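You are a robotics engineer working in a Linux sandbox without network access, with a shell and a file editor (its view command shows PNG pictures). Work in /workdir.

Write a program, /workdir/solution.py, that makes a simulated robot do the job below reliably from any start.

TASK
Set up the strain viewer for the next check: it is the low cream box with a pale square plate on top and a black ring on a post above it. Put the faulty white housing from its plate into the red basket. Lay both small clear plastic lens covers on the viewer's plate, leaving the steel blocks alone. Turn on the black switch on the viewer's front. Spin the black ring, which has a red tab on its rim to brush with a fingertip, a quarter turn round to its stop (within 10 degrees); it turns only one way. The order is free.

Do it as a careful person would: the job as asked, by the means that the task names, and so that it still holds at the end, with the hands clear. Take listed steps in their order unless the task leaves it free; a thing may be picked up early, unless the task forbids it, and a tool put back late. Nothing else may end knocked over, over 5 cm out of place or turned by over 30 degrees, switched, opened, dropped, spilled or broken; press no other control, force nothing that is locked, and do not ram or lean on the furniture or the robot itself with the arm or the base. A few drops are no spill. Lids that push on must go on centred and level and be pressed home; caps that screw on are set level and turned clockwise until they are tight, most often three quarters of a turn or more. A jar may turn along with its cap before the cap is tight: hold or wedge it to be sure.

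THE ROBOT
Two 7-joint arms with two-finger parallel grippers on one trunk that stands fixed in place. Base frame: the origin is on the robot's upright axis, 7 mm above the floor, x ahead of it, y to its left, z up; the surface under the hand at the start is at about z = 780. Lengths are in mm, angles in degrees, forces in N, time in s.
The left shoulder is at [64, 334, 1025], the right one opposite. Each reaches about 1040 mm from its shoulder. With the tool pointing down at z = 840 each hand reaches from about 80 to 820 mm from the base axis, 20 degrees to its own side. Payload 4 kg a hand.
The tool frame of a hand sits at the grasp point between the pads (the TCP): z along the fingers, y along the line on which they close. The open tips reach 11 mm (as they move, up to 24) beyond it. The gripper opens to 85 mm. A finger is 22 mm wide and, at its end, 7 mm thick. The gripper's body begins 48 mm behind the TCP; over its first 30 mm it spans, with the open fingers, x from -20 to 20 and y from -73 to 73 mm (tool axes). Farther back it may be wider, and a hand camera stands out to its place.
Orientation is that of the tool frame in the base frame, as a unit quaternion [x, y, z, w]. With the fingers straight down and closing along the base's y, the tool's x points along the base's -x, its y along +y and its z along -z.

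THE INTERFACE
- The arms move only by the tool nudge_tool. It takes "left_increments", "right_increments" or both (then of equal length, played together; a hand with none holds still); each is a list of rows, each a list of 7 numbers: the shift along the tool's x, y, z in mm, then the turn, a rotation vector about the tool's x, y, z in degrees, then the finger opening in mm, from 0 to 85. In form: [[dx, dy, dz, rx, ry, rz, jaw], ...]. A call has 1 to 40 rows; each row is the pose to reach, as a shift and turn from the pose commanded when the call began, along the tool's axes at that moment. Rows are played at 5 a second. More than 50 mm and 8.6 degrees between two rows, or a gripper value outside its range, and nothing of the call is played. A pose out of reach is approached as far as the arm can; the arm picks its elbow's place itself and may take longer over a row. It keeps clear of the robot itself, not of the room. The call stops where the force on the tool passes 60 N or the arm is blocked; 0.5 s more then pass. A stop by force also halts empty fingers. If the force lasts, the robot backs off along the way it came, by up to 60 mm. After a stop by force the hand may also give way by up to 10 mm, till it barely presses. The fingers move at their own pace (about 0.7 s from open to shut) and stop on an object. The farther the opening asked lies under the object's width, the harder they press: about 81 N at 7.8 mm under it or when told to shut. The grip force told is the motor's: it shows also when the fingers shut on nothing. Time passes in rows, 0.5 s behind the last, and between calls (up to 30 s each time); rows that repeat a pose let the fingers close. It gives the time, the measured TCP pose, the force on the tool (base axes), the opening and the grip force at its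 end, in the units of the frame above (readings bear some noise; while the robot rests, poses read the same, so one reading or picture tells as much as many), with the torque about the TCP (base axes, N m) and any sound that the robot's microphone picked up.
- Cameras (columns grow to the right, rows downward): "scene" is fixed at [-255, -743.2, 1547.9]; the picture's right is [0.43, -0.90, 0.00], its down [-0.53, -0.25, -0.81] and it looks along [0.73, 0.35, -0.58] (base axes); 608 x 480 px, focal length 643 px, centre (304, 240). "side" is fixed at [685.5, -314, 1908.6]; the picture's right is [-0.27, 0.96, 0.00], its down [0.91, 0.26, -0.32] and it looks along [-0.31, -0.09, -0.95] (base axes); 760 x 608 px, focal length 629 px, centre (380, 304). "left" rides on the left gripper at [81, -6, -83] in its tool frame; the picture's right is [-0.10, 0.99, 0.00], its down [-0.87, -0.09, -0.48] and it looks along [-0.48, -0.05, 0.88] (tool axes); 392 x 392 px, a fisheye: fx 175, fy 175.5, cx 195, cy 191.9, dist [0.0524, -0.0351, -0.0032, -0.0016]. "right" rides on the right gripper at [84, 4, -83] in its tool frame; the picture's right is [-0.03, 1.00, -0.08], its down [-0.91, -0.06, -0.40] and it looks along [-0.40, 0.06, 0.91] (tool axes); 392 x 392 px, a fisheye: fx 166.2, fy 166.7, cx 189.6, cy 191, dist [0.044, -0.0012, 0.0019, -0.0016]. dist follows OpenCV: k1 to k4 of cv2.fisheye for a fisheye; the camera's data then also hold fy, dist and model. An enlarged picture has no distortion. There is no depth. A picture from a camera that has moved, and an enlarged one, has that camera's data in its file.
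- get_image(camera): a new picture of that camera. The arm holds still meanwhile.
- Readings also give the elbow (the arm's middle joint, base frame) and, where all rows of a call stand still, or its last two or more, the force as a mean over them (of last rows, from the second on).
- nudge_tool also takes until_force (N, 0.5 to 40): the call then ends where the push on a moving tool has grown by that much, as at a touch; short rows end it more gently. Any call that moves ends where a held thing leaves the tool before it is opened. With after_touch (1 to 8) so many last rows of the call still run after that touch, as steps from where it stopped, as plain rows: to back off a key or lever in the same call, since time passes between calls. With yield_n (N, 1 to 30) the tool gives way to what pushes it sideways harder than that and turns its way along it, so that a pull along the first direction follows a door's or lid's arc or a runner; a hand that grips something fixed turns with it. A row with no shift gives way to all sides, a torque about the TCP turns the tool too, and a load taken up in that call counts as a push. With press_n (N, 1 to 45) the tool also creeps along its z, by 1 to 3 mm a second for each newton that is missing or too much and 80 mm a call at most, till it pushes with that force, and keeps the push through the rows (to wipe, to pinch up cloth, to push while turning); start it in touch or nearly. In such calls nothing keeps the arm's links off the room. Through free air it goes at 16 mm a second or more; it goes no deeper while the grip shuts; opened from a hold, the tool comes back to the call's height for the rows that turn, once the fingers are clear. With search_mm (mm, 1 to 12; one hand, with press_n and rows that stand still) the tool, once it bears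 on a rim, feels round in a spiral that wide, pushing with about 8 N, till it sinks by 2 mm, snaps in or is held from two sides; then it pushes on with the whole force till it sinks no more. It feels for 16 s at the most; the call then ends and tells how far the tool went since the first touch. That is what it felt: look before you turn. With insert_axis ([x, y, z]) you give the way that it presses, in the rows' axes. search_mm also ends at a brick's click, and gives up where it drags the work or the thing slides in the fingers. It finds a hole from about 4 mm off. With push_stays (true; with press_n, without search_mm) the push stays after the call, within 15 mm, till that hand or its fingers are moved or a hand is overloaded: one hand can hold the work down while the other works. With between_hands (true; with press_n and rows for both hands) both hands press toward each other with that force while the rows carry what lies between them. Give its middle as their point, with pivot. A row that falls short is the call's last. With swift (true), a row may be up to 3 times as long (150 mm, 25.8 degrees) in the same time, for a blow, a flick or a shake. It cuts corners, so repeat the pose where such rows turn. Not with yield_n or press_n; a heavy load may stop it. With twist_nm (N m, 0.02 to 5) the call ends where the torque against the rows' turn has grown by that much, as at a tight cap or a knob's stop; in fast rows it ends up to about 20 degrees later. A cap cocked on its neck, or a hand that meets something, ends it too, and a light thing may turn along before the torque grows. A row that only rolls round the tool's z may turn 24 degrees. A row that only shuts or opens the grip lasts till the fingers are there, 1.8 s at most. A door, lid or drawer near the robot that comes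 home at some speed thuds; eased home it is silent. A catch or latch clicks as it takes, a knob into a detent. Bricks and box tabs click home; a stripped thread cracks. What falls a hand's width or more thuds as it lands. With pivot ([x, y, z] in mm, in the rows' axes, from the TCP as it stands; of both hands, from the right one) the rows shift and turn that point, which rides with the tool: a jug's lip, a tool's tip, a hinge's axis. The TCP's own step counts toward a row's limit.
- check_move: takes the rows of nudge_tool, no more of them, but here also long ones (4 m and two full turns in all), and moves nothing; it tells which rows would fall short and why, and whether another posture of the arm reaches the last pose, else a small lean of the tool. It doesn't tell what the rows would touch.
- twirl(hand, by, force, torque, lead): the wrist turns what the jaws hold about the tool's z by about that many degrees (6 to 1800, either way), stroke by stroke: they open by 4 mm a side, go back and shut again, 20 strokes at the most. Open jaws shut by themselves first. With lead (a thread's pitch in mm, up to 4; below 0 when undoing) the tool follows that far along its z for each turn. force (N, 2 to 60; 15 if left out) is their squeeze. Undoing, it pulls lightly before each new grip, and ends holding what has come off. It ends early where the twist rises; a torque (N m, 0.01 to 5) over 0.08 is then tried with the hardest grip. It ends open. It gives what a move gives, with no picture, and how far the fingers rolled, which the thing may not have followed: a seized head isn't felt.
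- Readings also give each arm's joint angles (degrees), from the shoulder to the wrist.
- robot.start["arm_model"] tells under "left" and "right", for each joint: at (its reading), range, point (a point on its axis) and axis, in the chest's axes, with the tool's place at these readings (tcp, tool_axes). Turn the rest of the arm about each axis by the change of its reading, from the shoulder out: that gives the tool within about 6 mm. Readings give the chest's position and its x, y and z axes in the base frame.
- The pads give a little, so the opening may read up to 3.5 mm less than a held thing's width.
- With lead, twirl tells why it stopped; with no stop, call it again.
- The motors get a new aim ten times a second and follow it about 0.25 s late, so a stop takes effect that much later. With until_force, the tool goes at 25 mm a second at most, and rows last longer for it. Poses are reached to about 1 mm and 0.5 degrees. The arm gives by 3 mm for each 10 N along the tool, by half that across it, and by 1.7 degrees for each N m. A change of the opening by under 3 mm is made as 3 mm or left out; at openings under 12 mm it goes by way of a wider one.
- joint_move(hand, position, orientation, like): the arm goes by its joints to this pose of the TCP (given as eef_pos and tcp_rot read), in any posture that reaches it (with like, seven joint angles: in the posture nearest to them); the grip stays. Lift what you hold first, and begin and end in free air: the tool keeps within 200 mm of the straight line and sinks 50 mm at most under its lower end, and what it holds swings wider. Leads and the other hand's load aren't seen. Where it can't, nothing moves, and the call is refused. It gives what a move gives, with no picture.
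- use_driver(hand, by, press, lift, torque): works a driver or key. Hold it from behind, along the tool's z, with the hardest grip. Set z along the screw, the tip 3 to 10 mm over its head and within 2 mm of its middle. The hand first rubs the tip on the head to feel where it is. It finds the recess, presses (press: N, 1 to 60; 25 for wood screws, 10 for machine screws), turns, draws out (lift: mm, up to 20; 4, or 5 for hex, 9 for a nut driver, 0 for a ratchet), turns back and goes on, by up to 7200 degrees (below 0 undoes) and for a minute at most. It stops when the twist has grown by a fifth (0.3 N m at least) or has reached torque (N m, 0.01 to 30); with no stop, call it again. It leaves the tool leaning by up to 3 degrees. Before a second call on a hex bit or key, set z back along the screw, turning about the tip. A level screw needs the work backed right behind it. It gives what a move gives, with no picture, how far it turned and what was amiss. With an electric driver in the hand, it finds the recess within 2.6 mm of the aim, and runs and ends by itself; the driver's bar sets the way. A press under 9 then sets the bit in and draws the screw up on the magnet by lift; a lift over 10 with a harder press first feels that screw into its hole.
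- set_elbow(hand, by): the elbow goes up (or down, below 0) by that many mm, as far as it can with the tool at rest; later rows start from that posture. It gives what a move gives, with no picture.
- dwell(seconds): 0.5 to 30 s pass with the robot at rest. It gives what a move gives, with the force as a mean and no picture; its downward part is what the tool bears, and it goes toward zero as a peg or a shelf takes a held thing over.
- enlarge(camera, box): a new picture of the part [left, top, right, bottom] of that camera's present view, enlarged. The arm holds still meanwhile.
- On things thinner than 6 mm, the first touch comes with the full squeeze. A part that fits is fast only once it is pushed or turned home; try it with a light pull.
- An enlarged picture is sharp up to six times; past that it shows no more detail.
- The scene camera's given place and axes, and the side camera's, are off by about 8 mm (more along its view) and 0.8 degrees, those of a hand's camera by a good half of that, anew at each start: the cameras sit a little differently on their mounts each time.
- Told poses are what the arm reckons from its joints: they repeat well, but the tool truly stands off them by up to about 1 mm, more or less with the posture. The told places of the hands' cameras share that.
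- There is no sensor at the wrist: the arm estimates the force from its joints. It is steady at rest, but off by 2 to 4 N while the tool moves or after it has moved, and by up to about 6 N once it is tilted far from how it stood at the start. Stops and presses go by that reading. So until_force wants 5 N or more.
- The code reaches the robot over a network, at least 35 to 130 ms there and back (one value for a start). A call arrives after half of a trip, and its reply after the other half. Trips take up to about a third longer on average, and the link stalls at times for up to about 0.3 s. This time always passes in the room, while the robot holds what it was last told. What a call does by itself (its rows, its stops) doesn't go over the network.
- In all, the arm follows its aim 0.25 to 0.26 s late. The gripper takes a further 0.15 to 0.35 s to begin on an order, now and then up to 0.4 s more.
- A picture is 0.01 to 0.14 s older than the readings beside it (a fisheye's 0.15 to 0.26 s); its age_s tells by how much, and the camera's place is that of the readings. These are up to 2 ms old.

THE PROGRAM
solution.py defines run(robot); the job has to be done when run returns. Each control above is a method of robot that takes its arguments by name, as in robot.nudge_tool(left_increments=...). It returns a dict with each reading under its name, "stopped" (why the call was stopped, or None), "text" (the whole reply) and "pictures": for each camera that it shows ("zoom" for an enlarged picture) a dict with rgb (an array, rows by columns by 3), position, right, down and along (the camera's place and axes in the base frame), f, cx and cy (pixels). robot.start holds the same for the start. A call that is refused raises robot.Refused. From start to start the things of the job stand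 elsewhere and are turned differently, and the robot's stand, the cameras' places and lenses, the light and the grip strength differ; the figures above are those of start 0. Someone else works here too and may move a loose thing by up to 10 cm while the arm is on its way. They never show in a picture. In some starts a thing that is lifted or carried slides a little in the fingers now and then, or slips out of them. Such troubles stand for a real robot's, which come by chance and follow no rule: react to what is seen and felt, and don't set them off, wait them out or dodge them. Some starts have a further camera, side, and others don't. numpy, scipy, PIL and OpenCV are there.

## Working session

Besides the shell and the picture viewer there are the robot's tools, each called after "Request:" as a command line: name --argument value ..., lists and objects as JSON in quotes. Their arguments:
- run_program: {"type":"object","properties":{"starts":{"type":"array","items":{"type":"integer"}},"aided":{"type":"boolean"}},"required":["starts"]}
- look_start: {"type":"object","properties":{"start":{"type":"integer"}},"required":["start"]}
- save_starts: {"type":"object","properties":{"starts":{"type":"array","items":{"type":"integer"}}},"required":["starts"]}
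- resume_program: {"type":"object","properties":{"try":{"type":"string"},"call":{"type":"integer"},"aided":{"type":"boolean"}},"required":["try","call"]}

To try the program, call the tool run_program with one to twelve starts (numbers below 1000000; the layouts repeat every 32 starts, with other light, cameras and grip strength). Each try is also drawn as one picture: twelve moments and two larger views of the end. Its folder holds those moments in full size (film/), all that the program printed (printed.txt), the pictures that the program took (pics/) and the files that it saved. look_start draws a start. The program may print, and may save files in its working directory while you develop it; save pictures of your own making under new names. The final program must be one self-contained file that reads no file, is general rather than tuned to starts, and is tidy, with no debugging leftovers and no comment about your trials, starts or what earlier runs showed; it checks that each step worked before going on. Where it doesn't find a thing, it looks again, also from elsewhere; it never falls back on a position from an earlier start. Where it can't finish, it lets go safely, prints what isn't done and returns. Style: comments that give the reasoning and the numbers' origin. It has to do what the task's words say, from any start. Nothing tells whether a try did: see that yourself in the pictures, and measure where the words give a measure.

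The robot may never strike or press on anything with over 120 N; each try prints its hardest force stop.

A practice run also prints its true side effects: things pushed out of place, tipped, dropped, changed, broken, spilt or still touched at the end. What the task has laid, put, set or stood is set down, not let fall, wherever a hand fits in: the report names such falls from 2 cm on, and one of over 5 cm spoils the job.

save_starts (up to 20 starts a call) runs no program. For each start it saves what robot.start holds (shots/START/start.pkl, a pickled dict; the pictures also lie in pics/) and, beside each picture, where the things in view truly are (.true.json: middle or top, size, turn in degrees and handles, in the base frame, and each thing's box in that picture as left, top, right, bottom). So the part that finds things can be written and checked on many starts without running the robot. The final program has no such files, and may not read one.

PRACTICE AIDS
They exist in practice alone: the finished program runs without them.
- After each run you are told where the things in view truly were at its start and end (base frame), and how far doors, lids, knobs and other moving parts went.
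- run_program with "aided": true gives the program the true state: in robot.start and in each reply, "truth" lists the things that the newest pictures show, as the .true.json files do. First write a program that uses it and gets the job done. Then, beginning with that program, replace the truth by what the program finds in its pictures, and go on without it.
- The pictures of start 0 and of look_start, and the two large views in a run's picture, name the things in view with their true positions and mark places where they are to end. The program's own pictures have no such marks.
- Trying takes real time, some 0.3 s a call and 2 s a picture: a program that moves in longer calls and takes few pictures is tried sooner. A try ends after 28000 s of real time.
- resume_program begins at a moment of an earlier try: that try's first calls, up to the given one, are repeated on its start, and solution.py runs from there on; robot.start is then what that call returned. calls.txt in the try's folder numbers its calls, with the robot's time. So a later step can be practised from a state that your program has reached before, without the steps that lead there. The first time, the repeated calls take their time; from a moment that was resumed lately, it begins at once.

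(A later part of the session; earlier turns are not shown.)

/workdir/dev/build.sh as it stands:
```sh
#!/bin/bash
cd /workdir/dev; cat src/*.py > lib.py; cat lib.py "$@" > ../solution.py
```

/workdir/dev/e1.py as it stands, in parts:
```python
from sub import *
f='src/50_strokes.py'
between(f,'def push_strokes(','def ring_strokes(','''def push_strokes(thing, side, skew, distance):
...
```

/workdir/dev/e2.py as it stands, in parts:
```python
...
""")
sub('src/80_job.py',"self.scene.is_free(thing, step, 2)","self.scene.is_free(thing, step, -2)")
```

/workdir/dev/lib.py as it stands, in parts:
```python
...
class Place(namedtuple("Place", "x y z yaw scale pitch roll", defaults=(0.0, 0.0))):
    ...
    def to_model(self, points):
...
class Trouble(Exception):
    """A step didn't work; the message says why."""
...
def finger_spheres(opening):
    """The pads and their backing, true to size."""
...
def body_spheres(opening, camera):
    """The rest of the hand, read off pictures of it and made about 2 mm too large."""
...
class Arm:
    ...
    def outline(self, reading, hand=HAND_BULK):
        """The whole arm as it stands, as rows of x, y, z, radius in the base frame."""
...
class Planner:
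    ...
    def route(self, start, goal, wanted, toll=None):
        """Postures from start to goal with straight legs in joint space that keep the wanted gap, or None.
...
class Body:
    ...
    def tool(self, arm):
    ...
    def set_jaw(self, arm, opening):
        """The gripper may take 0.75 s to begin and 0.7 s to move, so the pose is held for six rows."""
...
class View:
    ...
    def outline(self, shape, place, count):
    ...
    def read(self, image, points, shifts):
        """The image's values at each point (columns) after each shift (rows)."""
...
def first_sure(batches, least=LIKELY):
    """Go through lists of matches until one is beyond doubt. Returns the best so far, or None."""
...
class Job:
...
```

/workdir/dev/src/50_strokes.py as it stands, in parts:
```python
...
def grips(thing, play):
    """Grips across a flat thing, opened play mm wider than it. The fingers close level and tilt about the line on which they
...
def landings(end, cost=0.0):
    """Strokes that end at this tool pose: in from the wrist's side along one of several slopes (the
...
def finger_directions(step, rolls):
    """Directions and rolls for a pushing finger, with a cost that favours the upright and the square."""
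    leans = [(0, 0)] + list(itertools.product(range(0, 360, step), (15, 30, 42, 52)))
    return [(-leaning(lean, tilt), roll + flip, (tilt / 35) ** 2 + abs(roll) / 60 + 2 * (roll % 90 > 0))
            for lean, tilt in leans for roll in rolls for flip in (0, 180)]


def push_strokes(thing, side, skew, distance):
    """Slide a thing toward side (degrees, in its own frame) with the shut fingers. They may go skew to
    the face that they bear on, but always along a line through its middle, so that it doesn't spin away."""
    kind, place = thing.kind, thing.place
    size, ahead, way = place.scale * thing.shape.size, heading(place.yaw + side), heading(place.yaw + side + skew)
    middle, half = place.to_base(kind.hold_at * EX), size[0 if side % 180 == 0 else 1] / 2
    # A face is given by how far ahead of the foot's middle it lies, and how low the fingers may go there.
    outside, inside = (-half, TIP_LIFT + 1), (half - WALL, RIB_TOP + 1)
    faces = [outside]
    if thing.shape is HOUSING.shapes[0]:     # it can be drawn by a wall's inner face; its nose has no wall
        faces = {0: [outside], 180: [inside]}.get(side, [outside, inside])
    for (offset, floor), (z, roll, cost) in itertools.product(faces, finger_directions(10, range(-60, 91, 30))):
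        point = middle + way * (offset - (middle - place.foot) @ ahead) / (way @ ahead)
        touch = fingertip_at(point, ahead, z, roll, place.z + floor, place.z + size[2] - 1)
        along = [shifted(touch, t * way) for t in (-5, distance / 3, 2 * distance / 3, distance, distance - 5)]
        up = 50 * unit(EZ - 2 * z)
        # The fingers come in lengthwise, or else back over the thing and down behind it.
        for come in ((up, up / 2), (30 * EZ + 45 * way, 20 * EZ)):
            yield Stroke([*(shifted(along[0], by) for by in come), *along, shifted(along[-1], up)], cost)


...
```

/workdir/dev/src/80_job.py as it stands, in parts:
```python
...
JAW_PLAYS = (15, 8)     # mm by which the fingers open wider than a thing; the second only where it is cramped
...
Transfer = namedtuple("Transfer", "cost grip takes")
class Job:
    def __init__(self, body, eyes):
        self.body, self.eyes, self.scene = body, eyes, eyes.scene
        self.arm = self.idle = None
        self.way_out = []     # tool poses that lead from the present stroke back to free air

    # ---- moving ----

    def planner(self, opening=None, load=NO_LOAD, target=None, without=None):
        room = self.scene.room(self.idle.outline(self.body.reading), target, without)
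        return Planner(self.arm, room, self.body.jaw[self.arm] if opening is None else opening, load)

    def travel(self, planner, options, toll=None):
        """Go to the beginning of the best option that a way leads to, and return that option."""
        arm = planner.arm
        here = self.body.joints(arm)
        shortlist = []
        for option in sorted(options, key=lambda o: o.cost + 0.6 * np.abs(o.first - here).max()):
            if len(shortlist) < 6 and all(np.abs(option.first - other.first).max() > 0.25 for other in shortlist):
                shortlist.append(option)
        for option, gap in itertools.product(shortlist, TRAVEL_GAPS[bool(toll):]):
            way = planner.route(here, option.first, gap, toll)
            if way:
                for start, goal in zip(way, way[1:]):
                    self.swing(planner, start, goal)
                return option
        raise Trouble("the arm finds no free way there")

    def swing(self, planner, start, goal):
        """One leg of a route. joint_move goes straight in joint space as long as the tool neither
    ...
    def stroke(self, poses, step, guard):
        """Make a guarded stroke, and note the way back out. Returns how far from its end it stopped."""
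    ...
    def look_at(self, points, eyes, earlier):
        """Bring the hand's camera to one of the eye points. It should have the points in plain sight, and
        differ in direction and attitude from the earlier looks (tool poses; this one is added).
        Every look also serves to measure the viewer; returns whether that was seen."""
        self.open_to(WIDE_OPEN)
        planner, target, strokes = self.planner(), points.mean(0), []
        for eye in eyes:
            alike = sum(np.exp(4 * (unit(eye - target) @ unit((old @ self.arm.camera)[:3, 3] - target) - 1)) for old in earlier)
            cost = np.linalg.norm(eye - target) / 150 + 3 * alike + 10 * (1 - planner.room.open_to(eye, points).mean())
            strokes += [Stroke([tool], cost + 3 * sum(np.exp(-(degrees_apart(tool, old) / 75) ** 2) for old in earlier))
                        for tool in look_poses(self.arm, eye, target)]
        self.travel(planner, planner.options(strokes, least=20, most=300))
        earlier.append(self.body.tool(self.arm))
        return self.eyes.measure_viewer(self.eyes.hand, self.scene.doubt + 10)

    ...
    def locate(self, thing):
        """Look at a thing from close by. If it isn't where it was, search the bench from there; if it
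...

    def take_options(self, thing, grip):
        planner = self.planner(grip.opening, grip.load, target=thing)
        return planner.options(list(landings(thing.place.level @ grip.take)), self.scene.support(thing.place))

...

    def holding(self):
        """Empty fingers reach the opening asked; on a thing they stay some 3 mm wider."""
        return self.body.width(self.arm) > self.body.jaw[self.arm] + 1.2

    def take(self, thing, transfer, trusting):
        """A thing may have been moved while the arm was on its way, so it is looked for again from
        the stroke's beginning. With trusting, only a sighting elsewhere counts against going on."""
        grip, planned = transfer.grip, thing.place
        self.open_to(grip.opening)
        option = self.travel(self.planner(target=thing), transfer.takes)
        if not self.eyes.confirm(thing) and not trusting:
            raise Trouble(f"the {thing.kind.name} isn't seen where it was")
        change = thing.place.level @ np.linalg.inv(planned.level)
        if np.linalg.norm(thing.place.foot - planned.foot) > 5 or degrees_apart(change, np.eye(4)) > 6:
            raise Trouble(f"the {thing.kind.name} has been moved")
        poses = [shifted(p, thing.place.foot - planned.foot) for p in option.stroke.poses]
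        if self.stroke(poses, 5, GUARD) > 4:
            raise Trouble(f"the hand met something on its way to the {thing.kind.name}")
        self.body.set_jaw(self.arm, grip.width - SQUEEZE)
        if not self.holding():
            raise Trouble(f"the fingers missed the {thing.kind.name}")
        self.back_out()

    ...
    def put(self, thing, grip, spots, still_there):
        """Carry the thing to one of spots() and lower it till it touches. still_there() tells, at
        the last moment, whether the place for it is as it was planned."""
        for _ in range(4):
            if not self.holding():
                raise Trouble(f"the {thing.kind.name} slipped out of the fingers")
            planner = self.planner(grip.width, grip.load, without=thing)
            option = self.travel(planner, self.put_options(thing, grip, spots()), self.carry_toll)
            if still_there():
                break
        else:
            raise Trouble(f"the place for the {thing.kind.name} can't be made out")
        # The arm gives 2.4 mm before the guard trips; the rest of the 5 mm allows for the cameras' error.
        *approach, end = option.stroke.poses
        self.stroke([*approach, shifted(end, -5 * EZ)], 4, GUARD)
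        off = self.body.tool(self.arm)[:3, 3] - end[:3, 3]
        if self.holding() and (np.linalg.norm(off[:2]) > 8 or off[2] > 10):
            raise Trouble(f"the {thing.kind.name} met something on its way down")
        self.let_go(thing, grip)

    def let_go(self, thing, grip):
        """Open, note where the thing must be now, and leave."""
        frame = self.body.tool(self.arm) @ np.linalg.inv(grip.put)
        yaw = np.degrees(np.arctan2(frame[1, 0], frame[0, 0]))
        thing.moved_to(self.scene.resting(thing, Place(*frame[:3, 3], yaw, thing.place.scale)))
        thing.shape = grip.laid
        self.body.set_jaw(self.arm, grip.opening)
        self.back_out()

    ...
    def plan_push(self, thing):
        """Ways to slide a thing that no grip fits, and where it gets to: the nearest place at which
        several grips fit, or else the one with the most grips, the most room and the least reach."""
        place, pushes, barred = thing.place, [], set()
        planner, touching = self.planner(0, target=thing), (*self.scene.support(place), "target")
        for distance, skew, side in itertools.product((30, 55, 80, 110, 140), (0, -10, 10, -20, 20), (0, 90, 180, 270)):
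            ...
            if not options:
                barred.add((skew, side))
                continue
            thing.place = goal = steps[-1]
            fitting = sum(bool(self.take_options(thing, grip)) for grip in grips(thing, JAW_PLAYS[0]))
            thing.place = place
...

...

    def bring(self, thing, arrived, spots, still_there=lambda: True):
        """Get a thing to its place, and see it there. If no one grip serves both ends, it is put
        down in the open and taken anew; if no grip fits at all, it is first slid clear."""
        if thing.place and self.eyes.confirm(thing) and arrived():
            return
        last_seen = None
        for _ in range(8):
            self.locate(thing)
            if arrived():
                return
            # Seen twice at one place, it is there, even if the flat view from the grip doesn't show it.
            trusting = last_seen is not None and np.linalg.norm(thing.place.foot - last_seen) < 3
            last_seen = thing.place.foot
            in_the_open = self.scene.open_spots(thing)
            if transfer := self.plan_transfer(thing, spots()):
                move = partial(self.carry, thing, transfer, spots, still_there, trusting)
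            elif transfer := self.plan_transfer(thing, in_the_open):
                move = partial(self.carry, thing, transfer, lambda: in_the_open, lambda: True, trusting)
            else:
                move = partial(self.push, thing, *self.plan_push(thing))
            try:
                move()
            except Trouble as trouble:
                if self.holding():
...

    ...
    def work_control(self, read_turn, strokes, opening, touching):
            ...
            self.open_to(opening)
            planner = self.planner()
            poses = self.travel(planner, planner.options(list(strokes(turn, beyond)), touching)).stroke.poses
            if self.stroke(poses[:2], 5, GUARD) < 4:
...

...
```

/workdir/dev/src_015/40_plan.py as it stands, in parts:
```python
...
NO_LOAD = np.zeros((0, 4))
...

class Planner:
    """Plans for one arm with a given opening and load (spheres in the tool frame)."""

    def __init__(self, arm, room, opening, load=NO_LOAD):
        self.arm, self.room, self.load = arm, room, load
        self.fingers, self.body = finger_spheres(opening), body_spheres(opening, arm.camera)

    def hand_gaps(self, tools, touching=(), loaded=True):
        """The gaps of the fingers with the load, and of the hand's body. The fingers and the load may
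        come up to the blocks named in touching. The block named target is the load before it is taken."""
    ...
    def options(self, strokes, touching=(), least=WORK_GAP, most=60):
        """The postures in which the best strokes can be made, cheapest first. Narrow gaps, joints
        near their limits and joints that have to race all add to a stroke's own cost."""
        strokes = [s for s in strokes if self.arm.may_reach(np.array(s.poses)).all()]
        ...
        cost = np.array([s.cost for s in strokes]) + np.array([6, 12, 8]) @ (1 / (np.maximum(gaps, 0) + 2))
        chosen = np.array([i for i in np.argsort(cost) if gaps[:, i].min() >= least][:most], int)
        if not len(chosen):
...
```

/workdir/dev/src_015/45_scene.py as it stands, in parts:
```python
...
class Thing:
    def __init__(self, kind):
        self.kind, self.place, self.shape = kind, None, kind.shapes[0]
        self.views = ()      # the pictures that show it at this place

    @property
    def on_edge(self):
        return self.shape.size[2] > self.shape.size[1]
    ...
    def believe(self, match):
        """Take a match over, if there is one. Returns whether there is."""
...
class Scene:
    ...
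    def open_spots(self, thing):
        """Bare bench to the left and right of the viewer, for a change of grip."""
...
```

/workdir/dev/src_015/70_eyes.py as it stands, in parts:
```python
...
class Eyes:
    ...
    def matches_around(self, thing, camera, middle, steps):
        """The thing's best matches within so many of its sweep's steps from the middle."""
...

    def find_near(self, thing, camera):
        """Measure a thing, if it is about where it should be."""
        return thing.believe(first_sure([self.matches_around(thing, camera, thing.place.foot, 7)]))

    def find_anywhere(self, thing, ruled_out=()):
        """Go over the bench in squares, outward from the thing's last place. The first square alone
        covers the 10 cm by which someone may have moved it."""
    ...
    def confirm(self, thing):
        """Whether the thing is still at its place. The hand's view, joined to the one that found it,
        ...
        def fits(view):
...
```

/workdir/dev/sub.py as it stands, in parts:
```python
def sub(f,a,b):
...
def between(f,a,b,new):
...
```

```bash
cd /workdir/dev; cat > e3.py <<'EOF'
from sub import *
f='src/40_plan.py'
between(f,'class Planner:','    def hand_gaps(','''class Planner:
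    """Plans for one arm with a given opening and load (spheres in the tool frame).
    tried: the last poses of earlier strokes."""

    def __init__(self, arm, room, opening, load=NO_LOAD, tried=()):
        self.arm, self.room, self.load, self.tried = arm, room, load, tried
        self.fingers, self.body = finger_spheres(opening), body_spheres(opening, arm.camera)

''')
sub(f,'''        near their limits and joints that have to race all add to a stroke's own cost."""''','''        near their limits and joints that have to race all add to a stroke's own cost. So does being
        within some 20 degrees and 30 mm of an earlier stroke: a second try is made another way."""''')
sub(f,'''        chosen = np.array([i for i in np.argsort(cost)''','''        cost += 4 * sum(np.exp(-(((poses[:, -1] - old) / (0.5, 0.5, 0.5, 30)) ** 2).sum((1, 2))) for old in self.tried)
        chosen = np.array([i for i in np.argsort(cost)''')
f='src/50_strokes.py'
sub(f,"(15, 30, 42, 52)","(15, 28, 38, 46, 53)")
sub(f,"finger_directions(10, range","finger_directions(6, range")
f='src/70_eyes.py'
between(f,'    def find_near(','    def find_anywhere(','''    def find_near(self, thing, camera):
        """Measure a thing, if it is about where it should be. A doubtful match may be just a part of
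        it, so then the search is widened by the thing's own size."""
        return thing.believe(first_sure(self.matches_around(thing, camera, thing.place.foot, steps) for steps in (7, 22)))

''')
f='src/80_job.py'
sub(f,'''back to free air
''','''back to free air
        self.tried = []       # the last poses of all strokes so far
''')
between(f,'    def planner(','    def travel(','''    def room(self, target=None, without=None):
        return self.scene.room(self.idle.outline(self.body.reading), target, without)

    def planner(self, room, opening=None, load=NO_LOAD):
        return Planner(self.arm, room, self.body.jaw[self.arm] if opening is None else opening, load, self.tried)

''')
sub(f,'''                    self.swing(planner, start, goal)
                return option''','''                    self.swing(planner, start, goal)
                self.tried.append(option.stroke.poses[-1])
                return option''')
sub(f,"planner, target, strokes = self.planner(), points","planner, target, strokes = self.planner(self.room()), points")
between(f,'    def take_options(','    def holding(','''    def take_options(self, thing, play):
        """The grips that fit where the thing lies, best first, each with its options."""
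        room, support = self.room(target=thing), self.scene.support(thing.place)
        takes = []
        for grip in grips(thing, play):
            strokes = list(landings(thing.place.level @ grip.take, grip.cost))
            if options := self.planner(room, grip.opening, grip.load).options(strokes, support):
                takes.append((grip, options))
        return sorted(takes, key=lambda take: take[1][0].cost)

    def put_options(self, thing, grip, spots):
        planner = self.planner(self.room(without=thing), grip.opening, grip.load)
        strokes = [stroke for spot, cost in spots for stroke in landings(spot.level @ grip.put, cost)]
        return planner.options(strokes, self.scene.support(spots[0][0]), most=30)

    def plan_transfer(self, thing, spots):
        """The grip that best serves both ends, or None. Each way to take the thing is priced with
        the best way to put it down after that."""
        for play in JAW_PLAYS if spots else ():
            transfers = []
            for grip, takes in self.take_options(thing, play):
                if len(transfers) < 6 and (puts := self.put_options(thing, grip, spots)):
                    postures, costs = np.array([p.first for p in puts]), np.array([p.cost for p in puts])
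                    takes = [t._replace(cost=t.cost + (costs + 1.5 * np.abs(postures - t.first).max(1)).min())
                             for t in takes]
                    transfers.append(Transfer(min(t.cost for t in takes), grip, takes))
            if transfers:
                return min(transfers, key=lambda transfer: transfer.cost)
        return None

''')
s=open(f).read()
s=s.replace("self.planner(target=thing)","self.planner(self.room(target=thing))").replace("self.planner(grip.width, grip.load, without=thing)","self.planner(self.room(without=thing), grip.width, grip.load)")
s=s.replace("self.planner(0, target=thing)","self.planner(self.room(target=thing), 0)").replace("planner = self.planner()\n","planner = self.planner(self.room())\n")
s=s.replace("sum(bool(self.take_options(thing, grip)) for grip in grips(thing, JAW_PLAYS[0]))","len(self.take_options(thing, JAW_PLAYS[0]))")
open(f,'w').write(s)
sub(f,'''        thing.shape = grip.laid
''','''        thing.shape, thing.fallen = grip.laid, not self.holding()
''')
between(f,'    def bring(','            try:\n                move()','''    def bring(self, thing, arrived, spots, still_there=lambda: True):
        """Get a thing to its place, and see it there. If no one grip serves both ends, it is put
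        down in the open and taken anew; if no grip fits at all, it is first slid clear. A thing that
        has merely fallen into its place is taken up again and set down, if a grip fits."""
        if thing.place and not thing.fallen and self.eyes.confirm(thing) and arrived():
            return
        last_seen = None
        for _ in range(8):
            self.locate(thing)
            transfer = (thing.fallen or not arrived()) and self.plan_transfer(thing, spots())
            if arrived() and not transfer:
                return
            # Seen twice at one place, it is there, even if the flat view from the grip doesn't show it.
            trusting = last_seen is not None and np.linalg.norm(thing.place.foot - last_seen) < 3
            last_seen = thing.place.foot
            in_the_open = self.scene.open_spots(thing)
            if transfer:
                move = partial(self.carry, thing, transfer, spots, still_there, trusting)
            elif transfer := self.plan_transfer(thing, in_the_open):
                move = partial(self.carry, thing, transfer, lambda: in_the_open, lambda: True, trusting)
            else:
                move = partial(self.push, thing, *self.plan_push(thing))
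''')
sub('src/45_scene.py','''at this place

''','''at this place
        self.fallen = False  # whether it slipped out of the fingers when it was last held

''')
EOF
python3 e3.py; ./build.sh dbg.py
export OMP_NUM_THREADS=1 OPENBLAS_NUM_THREADS=1; python3 one.py same:7:2:0 same:7:2:1 same:7:2:2 move:7:2:0 move:10:2:0 > o1.txt 2>&1 & python3 one.py same:7:2:3 same:7:2:4 same:7:2:5 same:7:2:6 fall:3:0:0 fall:2:0:0; wait; cat o1.txt; python3 fake.py 3
```

```text
   push [191. -15.  -0.] -> [218.  64.  -0.] 17 cost 14.0 lean 98 tilt 53 y.w -0.70 z 28
same:7:2:3 pT 29
   push [190. -16.  -0.] -> [216.  64.  -0.] 17 cost 14.6 lean 98 tilt 46 y.w -0.76 z 29
same:7:2:4 pT 25
   push [191. -16.  -0.] -> [206.  98.  -0.] 17 cost 12.6 lean 98 tilt 46 y.w -0.69 z 29
same:7:2:5 pT 31
   push [192. -15.  -0.] -> [219.  64.  -0.] 17 cost 13.8 lean 98 tilt 53 y.w -0.70 z 28
same:7:2:6 pT 30
   push [-1. 13. 92.] -> [-16. -11.  92.] 1212 cost 3.7 lean -135 tilt 46 y.w -0.65 z 37
fall:3:0:0 prT 56
   push [ 188. -199.    0.] -> [ 246. -151.    0.] 198 cost 4.2 lean 170 tilt 28 y.w -0.89 z 30
fall:2:0:0 pT 91
   push [191. -16.  -0.] -> [219.  63.  -0.] 17 cost 14.7 lean 98 tilt 53 y.w -0.70 z 28
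same:7:2:0 pT 27
   push [191. -17.  -0.] -> [206.  98.  -0.] 34 cost 13.6 lean 98 tilt 53 y.w -0.16 z 28
same:7:2:1 pT 29
   push [191. -15.  -0.] -> [205. 100.  -0.] 17 cost 10.2 lean 98 tilt 46 y.w -0.69 z 29
same:7:2:2 pT 31
move:7:2:0 X 13
   push [183. -19.   0.] -> [186.  64.   0.] 309 cost 7.9 lean 65 tilt 38 y.w -0.27 z 30
move:10:2:0 prT 49
The strain viewer is set up.
  LAYOUT 3 None [(41, -52, -274), (-220, -77, -208), (215, -17, -336)] h13 l6 l8 sim 224 cpu 24
```

Request:
run_program --starts '[67,71,103]'

```text
start 67: the program ran to its end; ended at 330 s after 223 calls; force stops 0; side effects: none; picture: runs/016_start67/film.png
truly, at the start (base frame, mm): faulty housing middle [499.0, -473.0, 948.0], turned -49.0 degrees; reject basket middle [859.0, -626.0, 874.0], turned -175.0 degrees; sample lens cover middle [671.0, -264.0, 851.0], turned 17.0 degrees; strain viewer stage top [567.0, -481.0, 938.0], turned 135.0 degrees; dull lens cover middle [397.0, -626.0, 851.0], turned -111.0 degrees; strain viewer switch middle [650.0, -398.0, 896.0], turned to 0.0 degrees (shut 0.0, open 90.0); strain viewer filter ring middle [572.0, -475.0, 1136.0], turned to 0.0 degrees (shut 0.0, open 90.0); force test stand down button middle [525.0, 520.0, 924.0], slid to -0.0 (shut 0.0, open 4.0); force test stand crosshead middle [469.0, 701.0, 1176.0], slid to 0.0 (shut 0.0, open 114.0)
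truly, at the end (base frame, mm): faulty housing middle [858.0, -630.0, 856.0], turned 5.0 degrees; reject basket middle [859.0, -626.0, 874.0], turned -175.0 degrees; sample lens cover middle [571.0, -436.0, 946.0], turned -1.0 degrees; strain viewer stage top [567.0, -481.0, 938.0], turned 135.0 degrees; dull lens cover middle [567.0, -523.0, 946.0], turned -90.0 degrees; strain viewer switch middle [650.0, -398.0, 896.0], turned to 90.0 degrees (shut 0.0, open 90.0); strain viewer filter ring middle [569.0, -475.0, 1136.0], turned to 90.0 degrees (shut 0.0, open 90.0); force test stand down button middle [525.0, 520.0, 924.0], slid to -0.0 (shut 0.0, open 4.0); force test stand crosshead middle [469.0, 701.0, 1176.0], slid to 0.0 (shut 0.0, open 114.0)
truly, parts that move: strain viewer switch turns from 0 (shut) to 90 (open) degrees: 0 at the start, 0 to 90 on the way, 90 at the end; strain viewer filter ring turns from 0 (shut) to 90 (open) degrees: 0 at the start, 0 to 90 on the way, 90 at the end; force test stand down button slides from 0 (shut) to 4 (open) mm: -0 at the start, -0 to -0 on the way, -0 at the end; force test stand crosshead slides from 0 (shut) to 114 (open) mm: 0 at the start, 0 to 0 on the way, 0 at the end; test bench third drawer slides from 0 (shut) to 356 (open) mm: 0 at the start, 0 to 0 on the way, 0 at the end; thickness gauge plunger slides from 0 (shut) to 46 (open) mm: -0 at the start, -0 to -0 on the way, -0 at the end
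The strain viewer is set up.

start 71: the program ran to its end; ended at 346 s after 201 calls; force stops 0; side effects: none; picture: runs/016_start71/film.png
truly, at the start (base frame, mm): faulty housing middle [686.0, -536.0, 877.0], turned 136.0 degrees; reject basket middle [594.0, -269.0, 809.0], turned 31.0 degrees; sample lens cover middle [693.0, -747.0, 787.0], turned 114.0 degrees; strain viewer stage top [643.0, -584.0, 868.0], turned -86.0 degrees; dull lens cover middle [825.0, -586.0, 787.0], turned 7.0 degrees; strain viewer switch middle [535.0, -592.0, 829.0], turned to 0.0 degrees (shut 0.0, open 90.0); strain viewer filter ring middle [636.0, -584.0, 1051.0], turned to 0.0 degrees (shut 0.0, open 90.0); thickness gauge plunger middle [587.0, -62.0, 1021.0], slid to -0.0 (shut 0.0, open 43.0); light booth light selector middle [577.0, 252.0, 1209.0], turned to 0.0 degrees (shut 0.0, open 120.0)
truly, at the end (base frame, mm): faulty housing middle [591.0, -276.0, 792.0], turned 147.0 degrees; reject basket middle [594.0, -269.0, 809.0], turned 31.0 degrees; sample lens cover middle [617.0, -614.0, 875.0], turned 139.0 degrees; strain viewer stage top [643.0, -584.0, 868.0], turned -86.0 degrees; dull lens cover middle [668.0, -554.0, 875.0], turned -26.0 degrees; strain viewer switch middle [535.0, -592.0, 829.0], turned to 90.0 degrees (shut 0.0, open 90.0); strain viewer filter ring middle [638.0, -586.0, 1051.0], turned to 90.0 degrees (shut 0.0, open 90.0); light booth light selector middle [577.0, 252.0, 1209.0], turned to 0.0 degrees (shut 0.0, open 120.0); colour record sheet middle [435.0, 385.0, 780.0], its own corners [[353.0, 473.0, 780.0], [385.0, 275.0, 780.0], [517.0, 297.0, 780.0], [484.0, 494.0, 780.0]], 100% lying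 open
truly, parts that move: strain viewer switch turns from 0 (shut) to 90 (open) degrees: 0 at the start, 0 to 90 on the way, 90 at the end; strain viewer filter ring turns from 0 (shut) to 90 (open) degrees: 0 at the start, 0 to 90 on the way, 90 at the end; thickness gauge plunger slides from 0 (shut) to 43 (open) mm: -0 at the start, -0 to -0 on the way, -0 at the end; light booth light selector turns from 0 (shut) to 120 (open) degrees: 0 at the start, 0 to 0 on the way, 0 at the end; test bench third drawer slides from 0 (shut) to 328 (open) mm: 0 at the start, 0 to 0 on the way, 0 at the end
The strain viewer is set up.

start 103: the program ran to its end; ended at 351 s after 214 calls; force stops 0; side effects: none; picture: runs/016_start103/film.png
truly, at the start (base frame, mm): faulty housing middle [686.0, -536.0, 877.0], turned 136.0 degrees; reject basket middle [594.0, -269.0, 809.0], turned 31.0 degrees; sample lens cover middle [693.0, -747.0, 787.0], turned 114.0 degrees; strain viewer stage top [643.0, -584.0, 868.0], turned -86.0 degrees; dull lens cover middle [824.0, -586.0, 787.0], turned 7.0 degrees; strain viewer switch middle [535.0, -592.0, 829.0], turned to 0.0 degrees (shut 0.0, open 90.0); strain viewer filter ring middle [636.0, -584.0, 1051.0], turned to 0.0 degrees (shut 0.0, open 90.0); thickness gauge plunger middle [587.0, -62.0, 1021.0], slid to -0.0 (shut 0.0, open 43.0); light booth light selector middle [577.0, 252.0, 1209.0], turned to 0.0 degrees (shut 0.0, open 120.0)
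truly, at the end (base frame, mm): faulty housing middle [593.0, -275.0, 792.0], turned 147.0 degrees; reject basket middle [594.0, -269.0, 809.0], turned 31.0 degrees; sample lens cover middle [618.0, -612.0, 875.0], turned 140.0 degrees; strain viewer stage top [643.0, -584.0, 868.0], turned -86.0 degrees; dull lens cover middle [668.0, -555.0, 875.0], turned -25.0 degrees; strain viewer switch middle [535.0, -592.0, 829.0], turned to 90.0 degrees (shut 0.0, open 90.0); strain viewer filter ring middle [638.0, -586.0, 1051.0], turned to 90.0 degrees (shut 0.0, open 90.0); light booth light selector middle [577.0, 252.0, 1209.0], turned to 0.0 degrees (shut 0.0, open 120.0); colour record sheet middle [435.0, 385.0, 780.0], its own corners [[353.0, 473.0, 780.0], [385.0, 275.0, 780.0], [517.0, 297.0, 780.0], [484.0, 494.0, 780.0]], 100% lying open
truly, parts that move: strain viewer switch turns from 0 (shut) to 90 (open) degrees: 0 at the start, 0 to 90 on the way, 90 at the end; strain viewer filter ring turns from 0 (shut) to 90 (open) degrees: 0 at the start, 0 to 90 on the way, 90 at the end; thickness gauge plunger slides from 0 (shut) to 43 (open) mm: -0 at the start, -0 to -0 on the way, -0 at the end; light booth light selector turns from 0 (shut) to 120 (open) degrees: 0 at the start, 0 to 0 on the way, 0 at the end; test bench third drawer slides from 0 (shut) to 328 (open) mm: 0 at the start, 0 to 0 on the way, 0 at the end
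The strain viewer is set up.
```

```bash
cd /workdir/runs; for n in 71 103; do grep -v 'measure_viewer\|set_jaw 85' 016_start$n/trace.txt | grep -A9 plan_push | cut -c1-170; done; cd ../dev; cat > drop.py <<'EOF'


# ---- development only: let each thing fall once, somewhere on its first carry ----
_travel=Job.travel; _done=set()
def travel(self,planner,options,toll=None):
    if toll and self.cur not in _done:
        rg=np.random.default_rng([len(_done),int(abs(self.scene.viewer.x*1000))]); _done.add(self.cur); route=planner.route
        def cut(*a):
            way=route(*a)
            if not way: return way
            L=np.cumsum([0,*np.abs(np.diff(way,axis=0)).max(1)]); s=rg.uniform(0.1,1)*L[-1]; i=np.searchsorted(L,s)
            return [*way[:i],way[i-1]+(way[i]-way[i-1])*(s-L[i-1])/(L[i]-L[i-1])]
        planner.route=cut; _travel(self,planner,options,toll)
        j=self.body.jaw[self.arm]; self.body.set_jaw(self.arm,j+14); self.body.set_jaw(self.arm,j)
        raise Trouble(f'TEST DROP {self.cur.kind.name} at {self.scene.viewer.to_model(self.body.tool(self.arm)[:3,3]).round()}')
    return _travel(self,planner,options,toll)
Job.travel=travel; _carry=Job.carry
def carry(self,thing,*a): self.cur=thing; return _carry(self,thing,*a)
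Job.carry=carry
EOF
./build.sh dbg.py drop.py
```

```text
163 #51 plan_push [216.9  63.4   0.3]  cpu 27
196 #51 set_jaw 0.0 0.0  cpu 0
200 #52 confirm True lens at [191.  -16.6   0.3] yaw 2 sh 0 [0.7] cpu 0
210 #52 stroke 1.0  cpu 0
221 #54 find_near True lens at [210.7  60.7   0.2] yaw 3 sh 0 [0.77] cpu 0
221 #54 plan_transfer 10.7 tilt 44 w 51  cpu 1
226 #54 set_jaw 74.4 73.9  cpu 0
235 #55 confirm True lens at [210.9  60.8   0.6] yaw 3 sh 0 [0.74] cpu 0
240 #55 stroke 0.5  cpu 0
242 #55 set_jaw 46.4 57.6  cpu 0
178 #54 plan_push [212.9  64.4  -0.1]  cpu 21
204 #54 set_jaw 0.0 0.0  cpu 0
216 #55 confirm True lens at [189.3 -17.1  -1.2] yaw 2 sh 0 [0.71] cpu 0
226 #55 stroke 1.0  cpu 0
235 #57 find_near True lens at [206.3  63.7   0.1] yaw 3 sh 0 [0.73] cpu 0
235 #57 plan_transfer 12.7 tilt 57 w 51  cpu 1
240 #57 set_jaw 64.0 64.4  cpu 0
244 #58 confirm True lens at [206.4  63.6  -0.1] yaw 3 sh 0 [0.77] cpu 0
248 #58 stroke 0.3  cpu 0
251 #58 set_jaw 46.4 52.5  cpu 0
```

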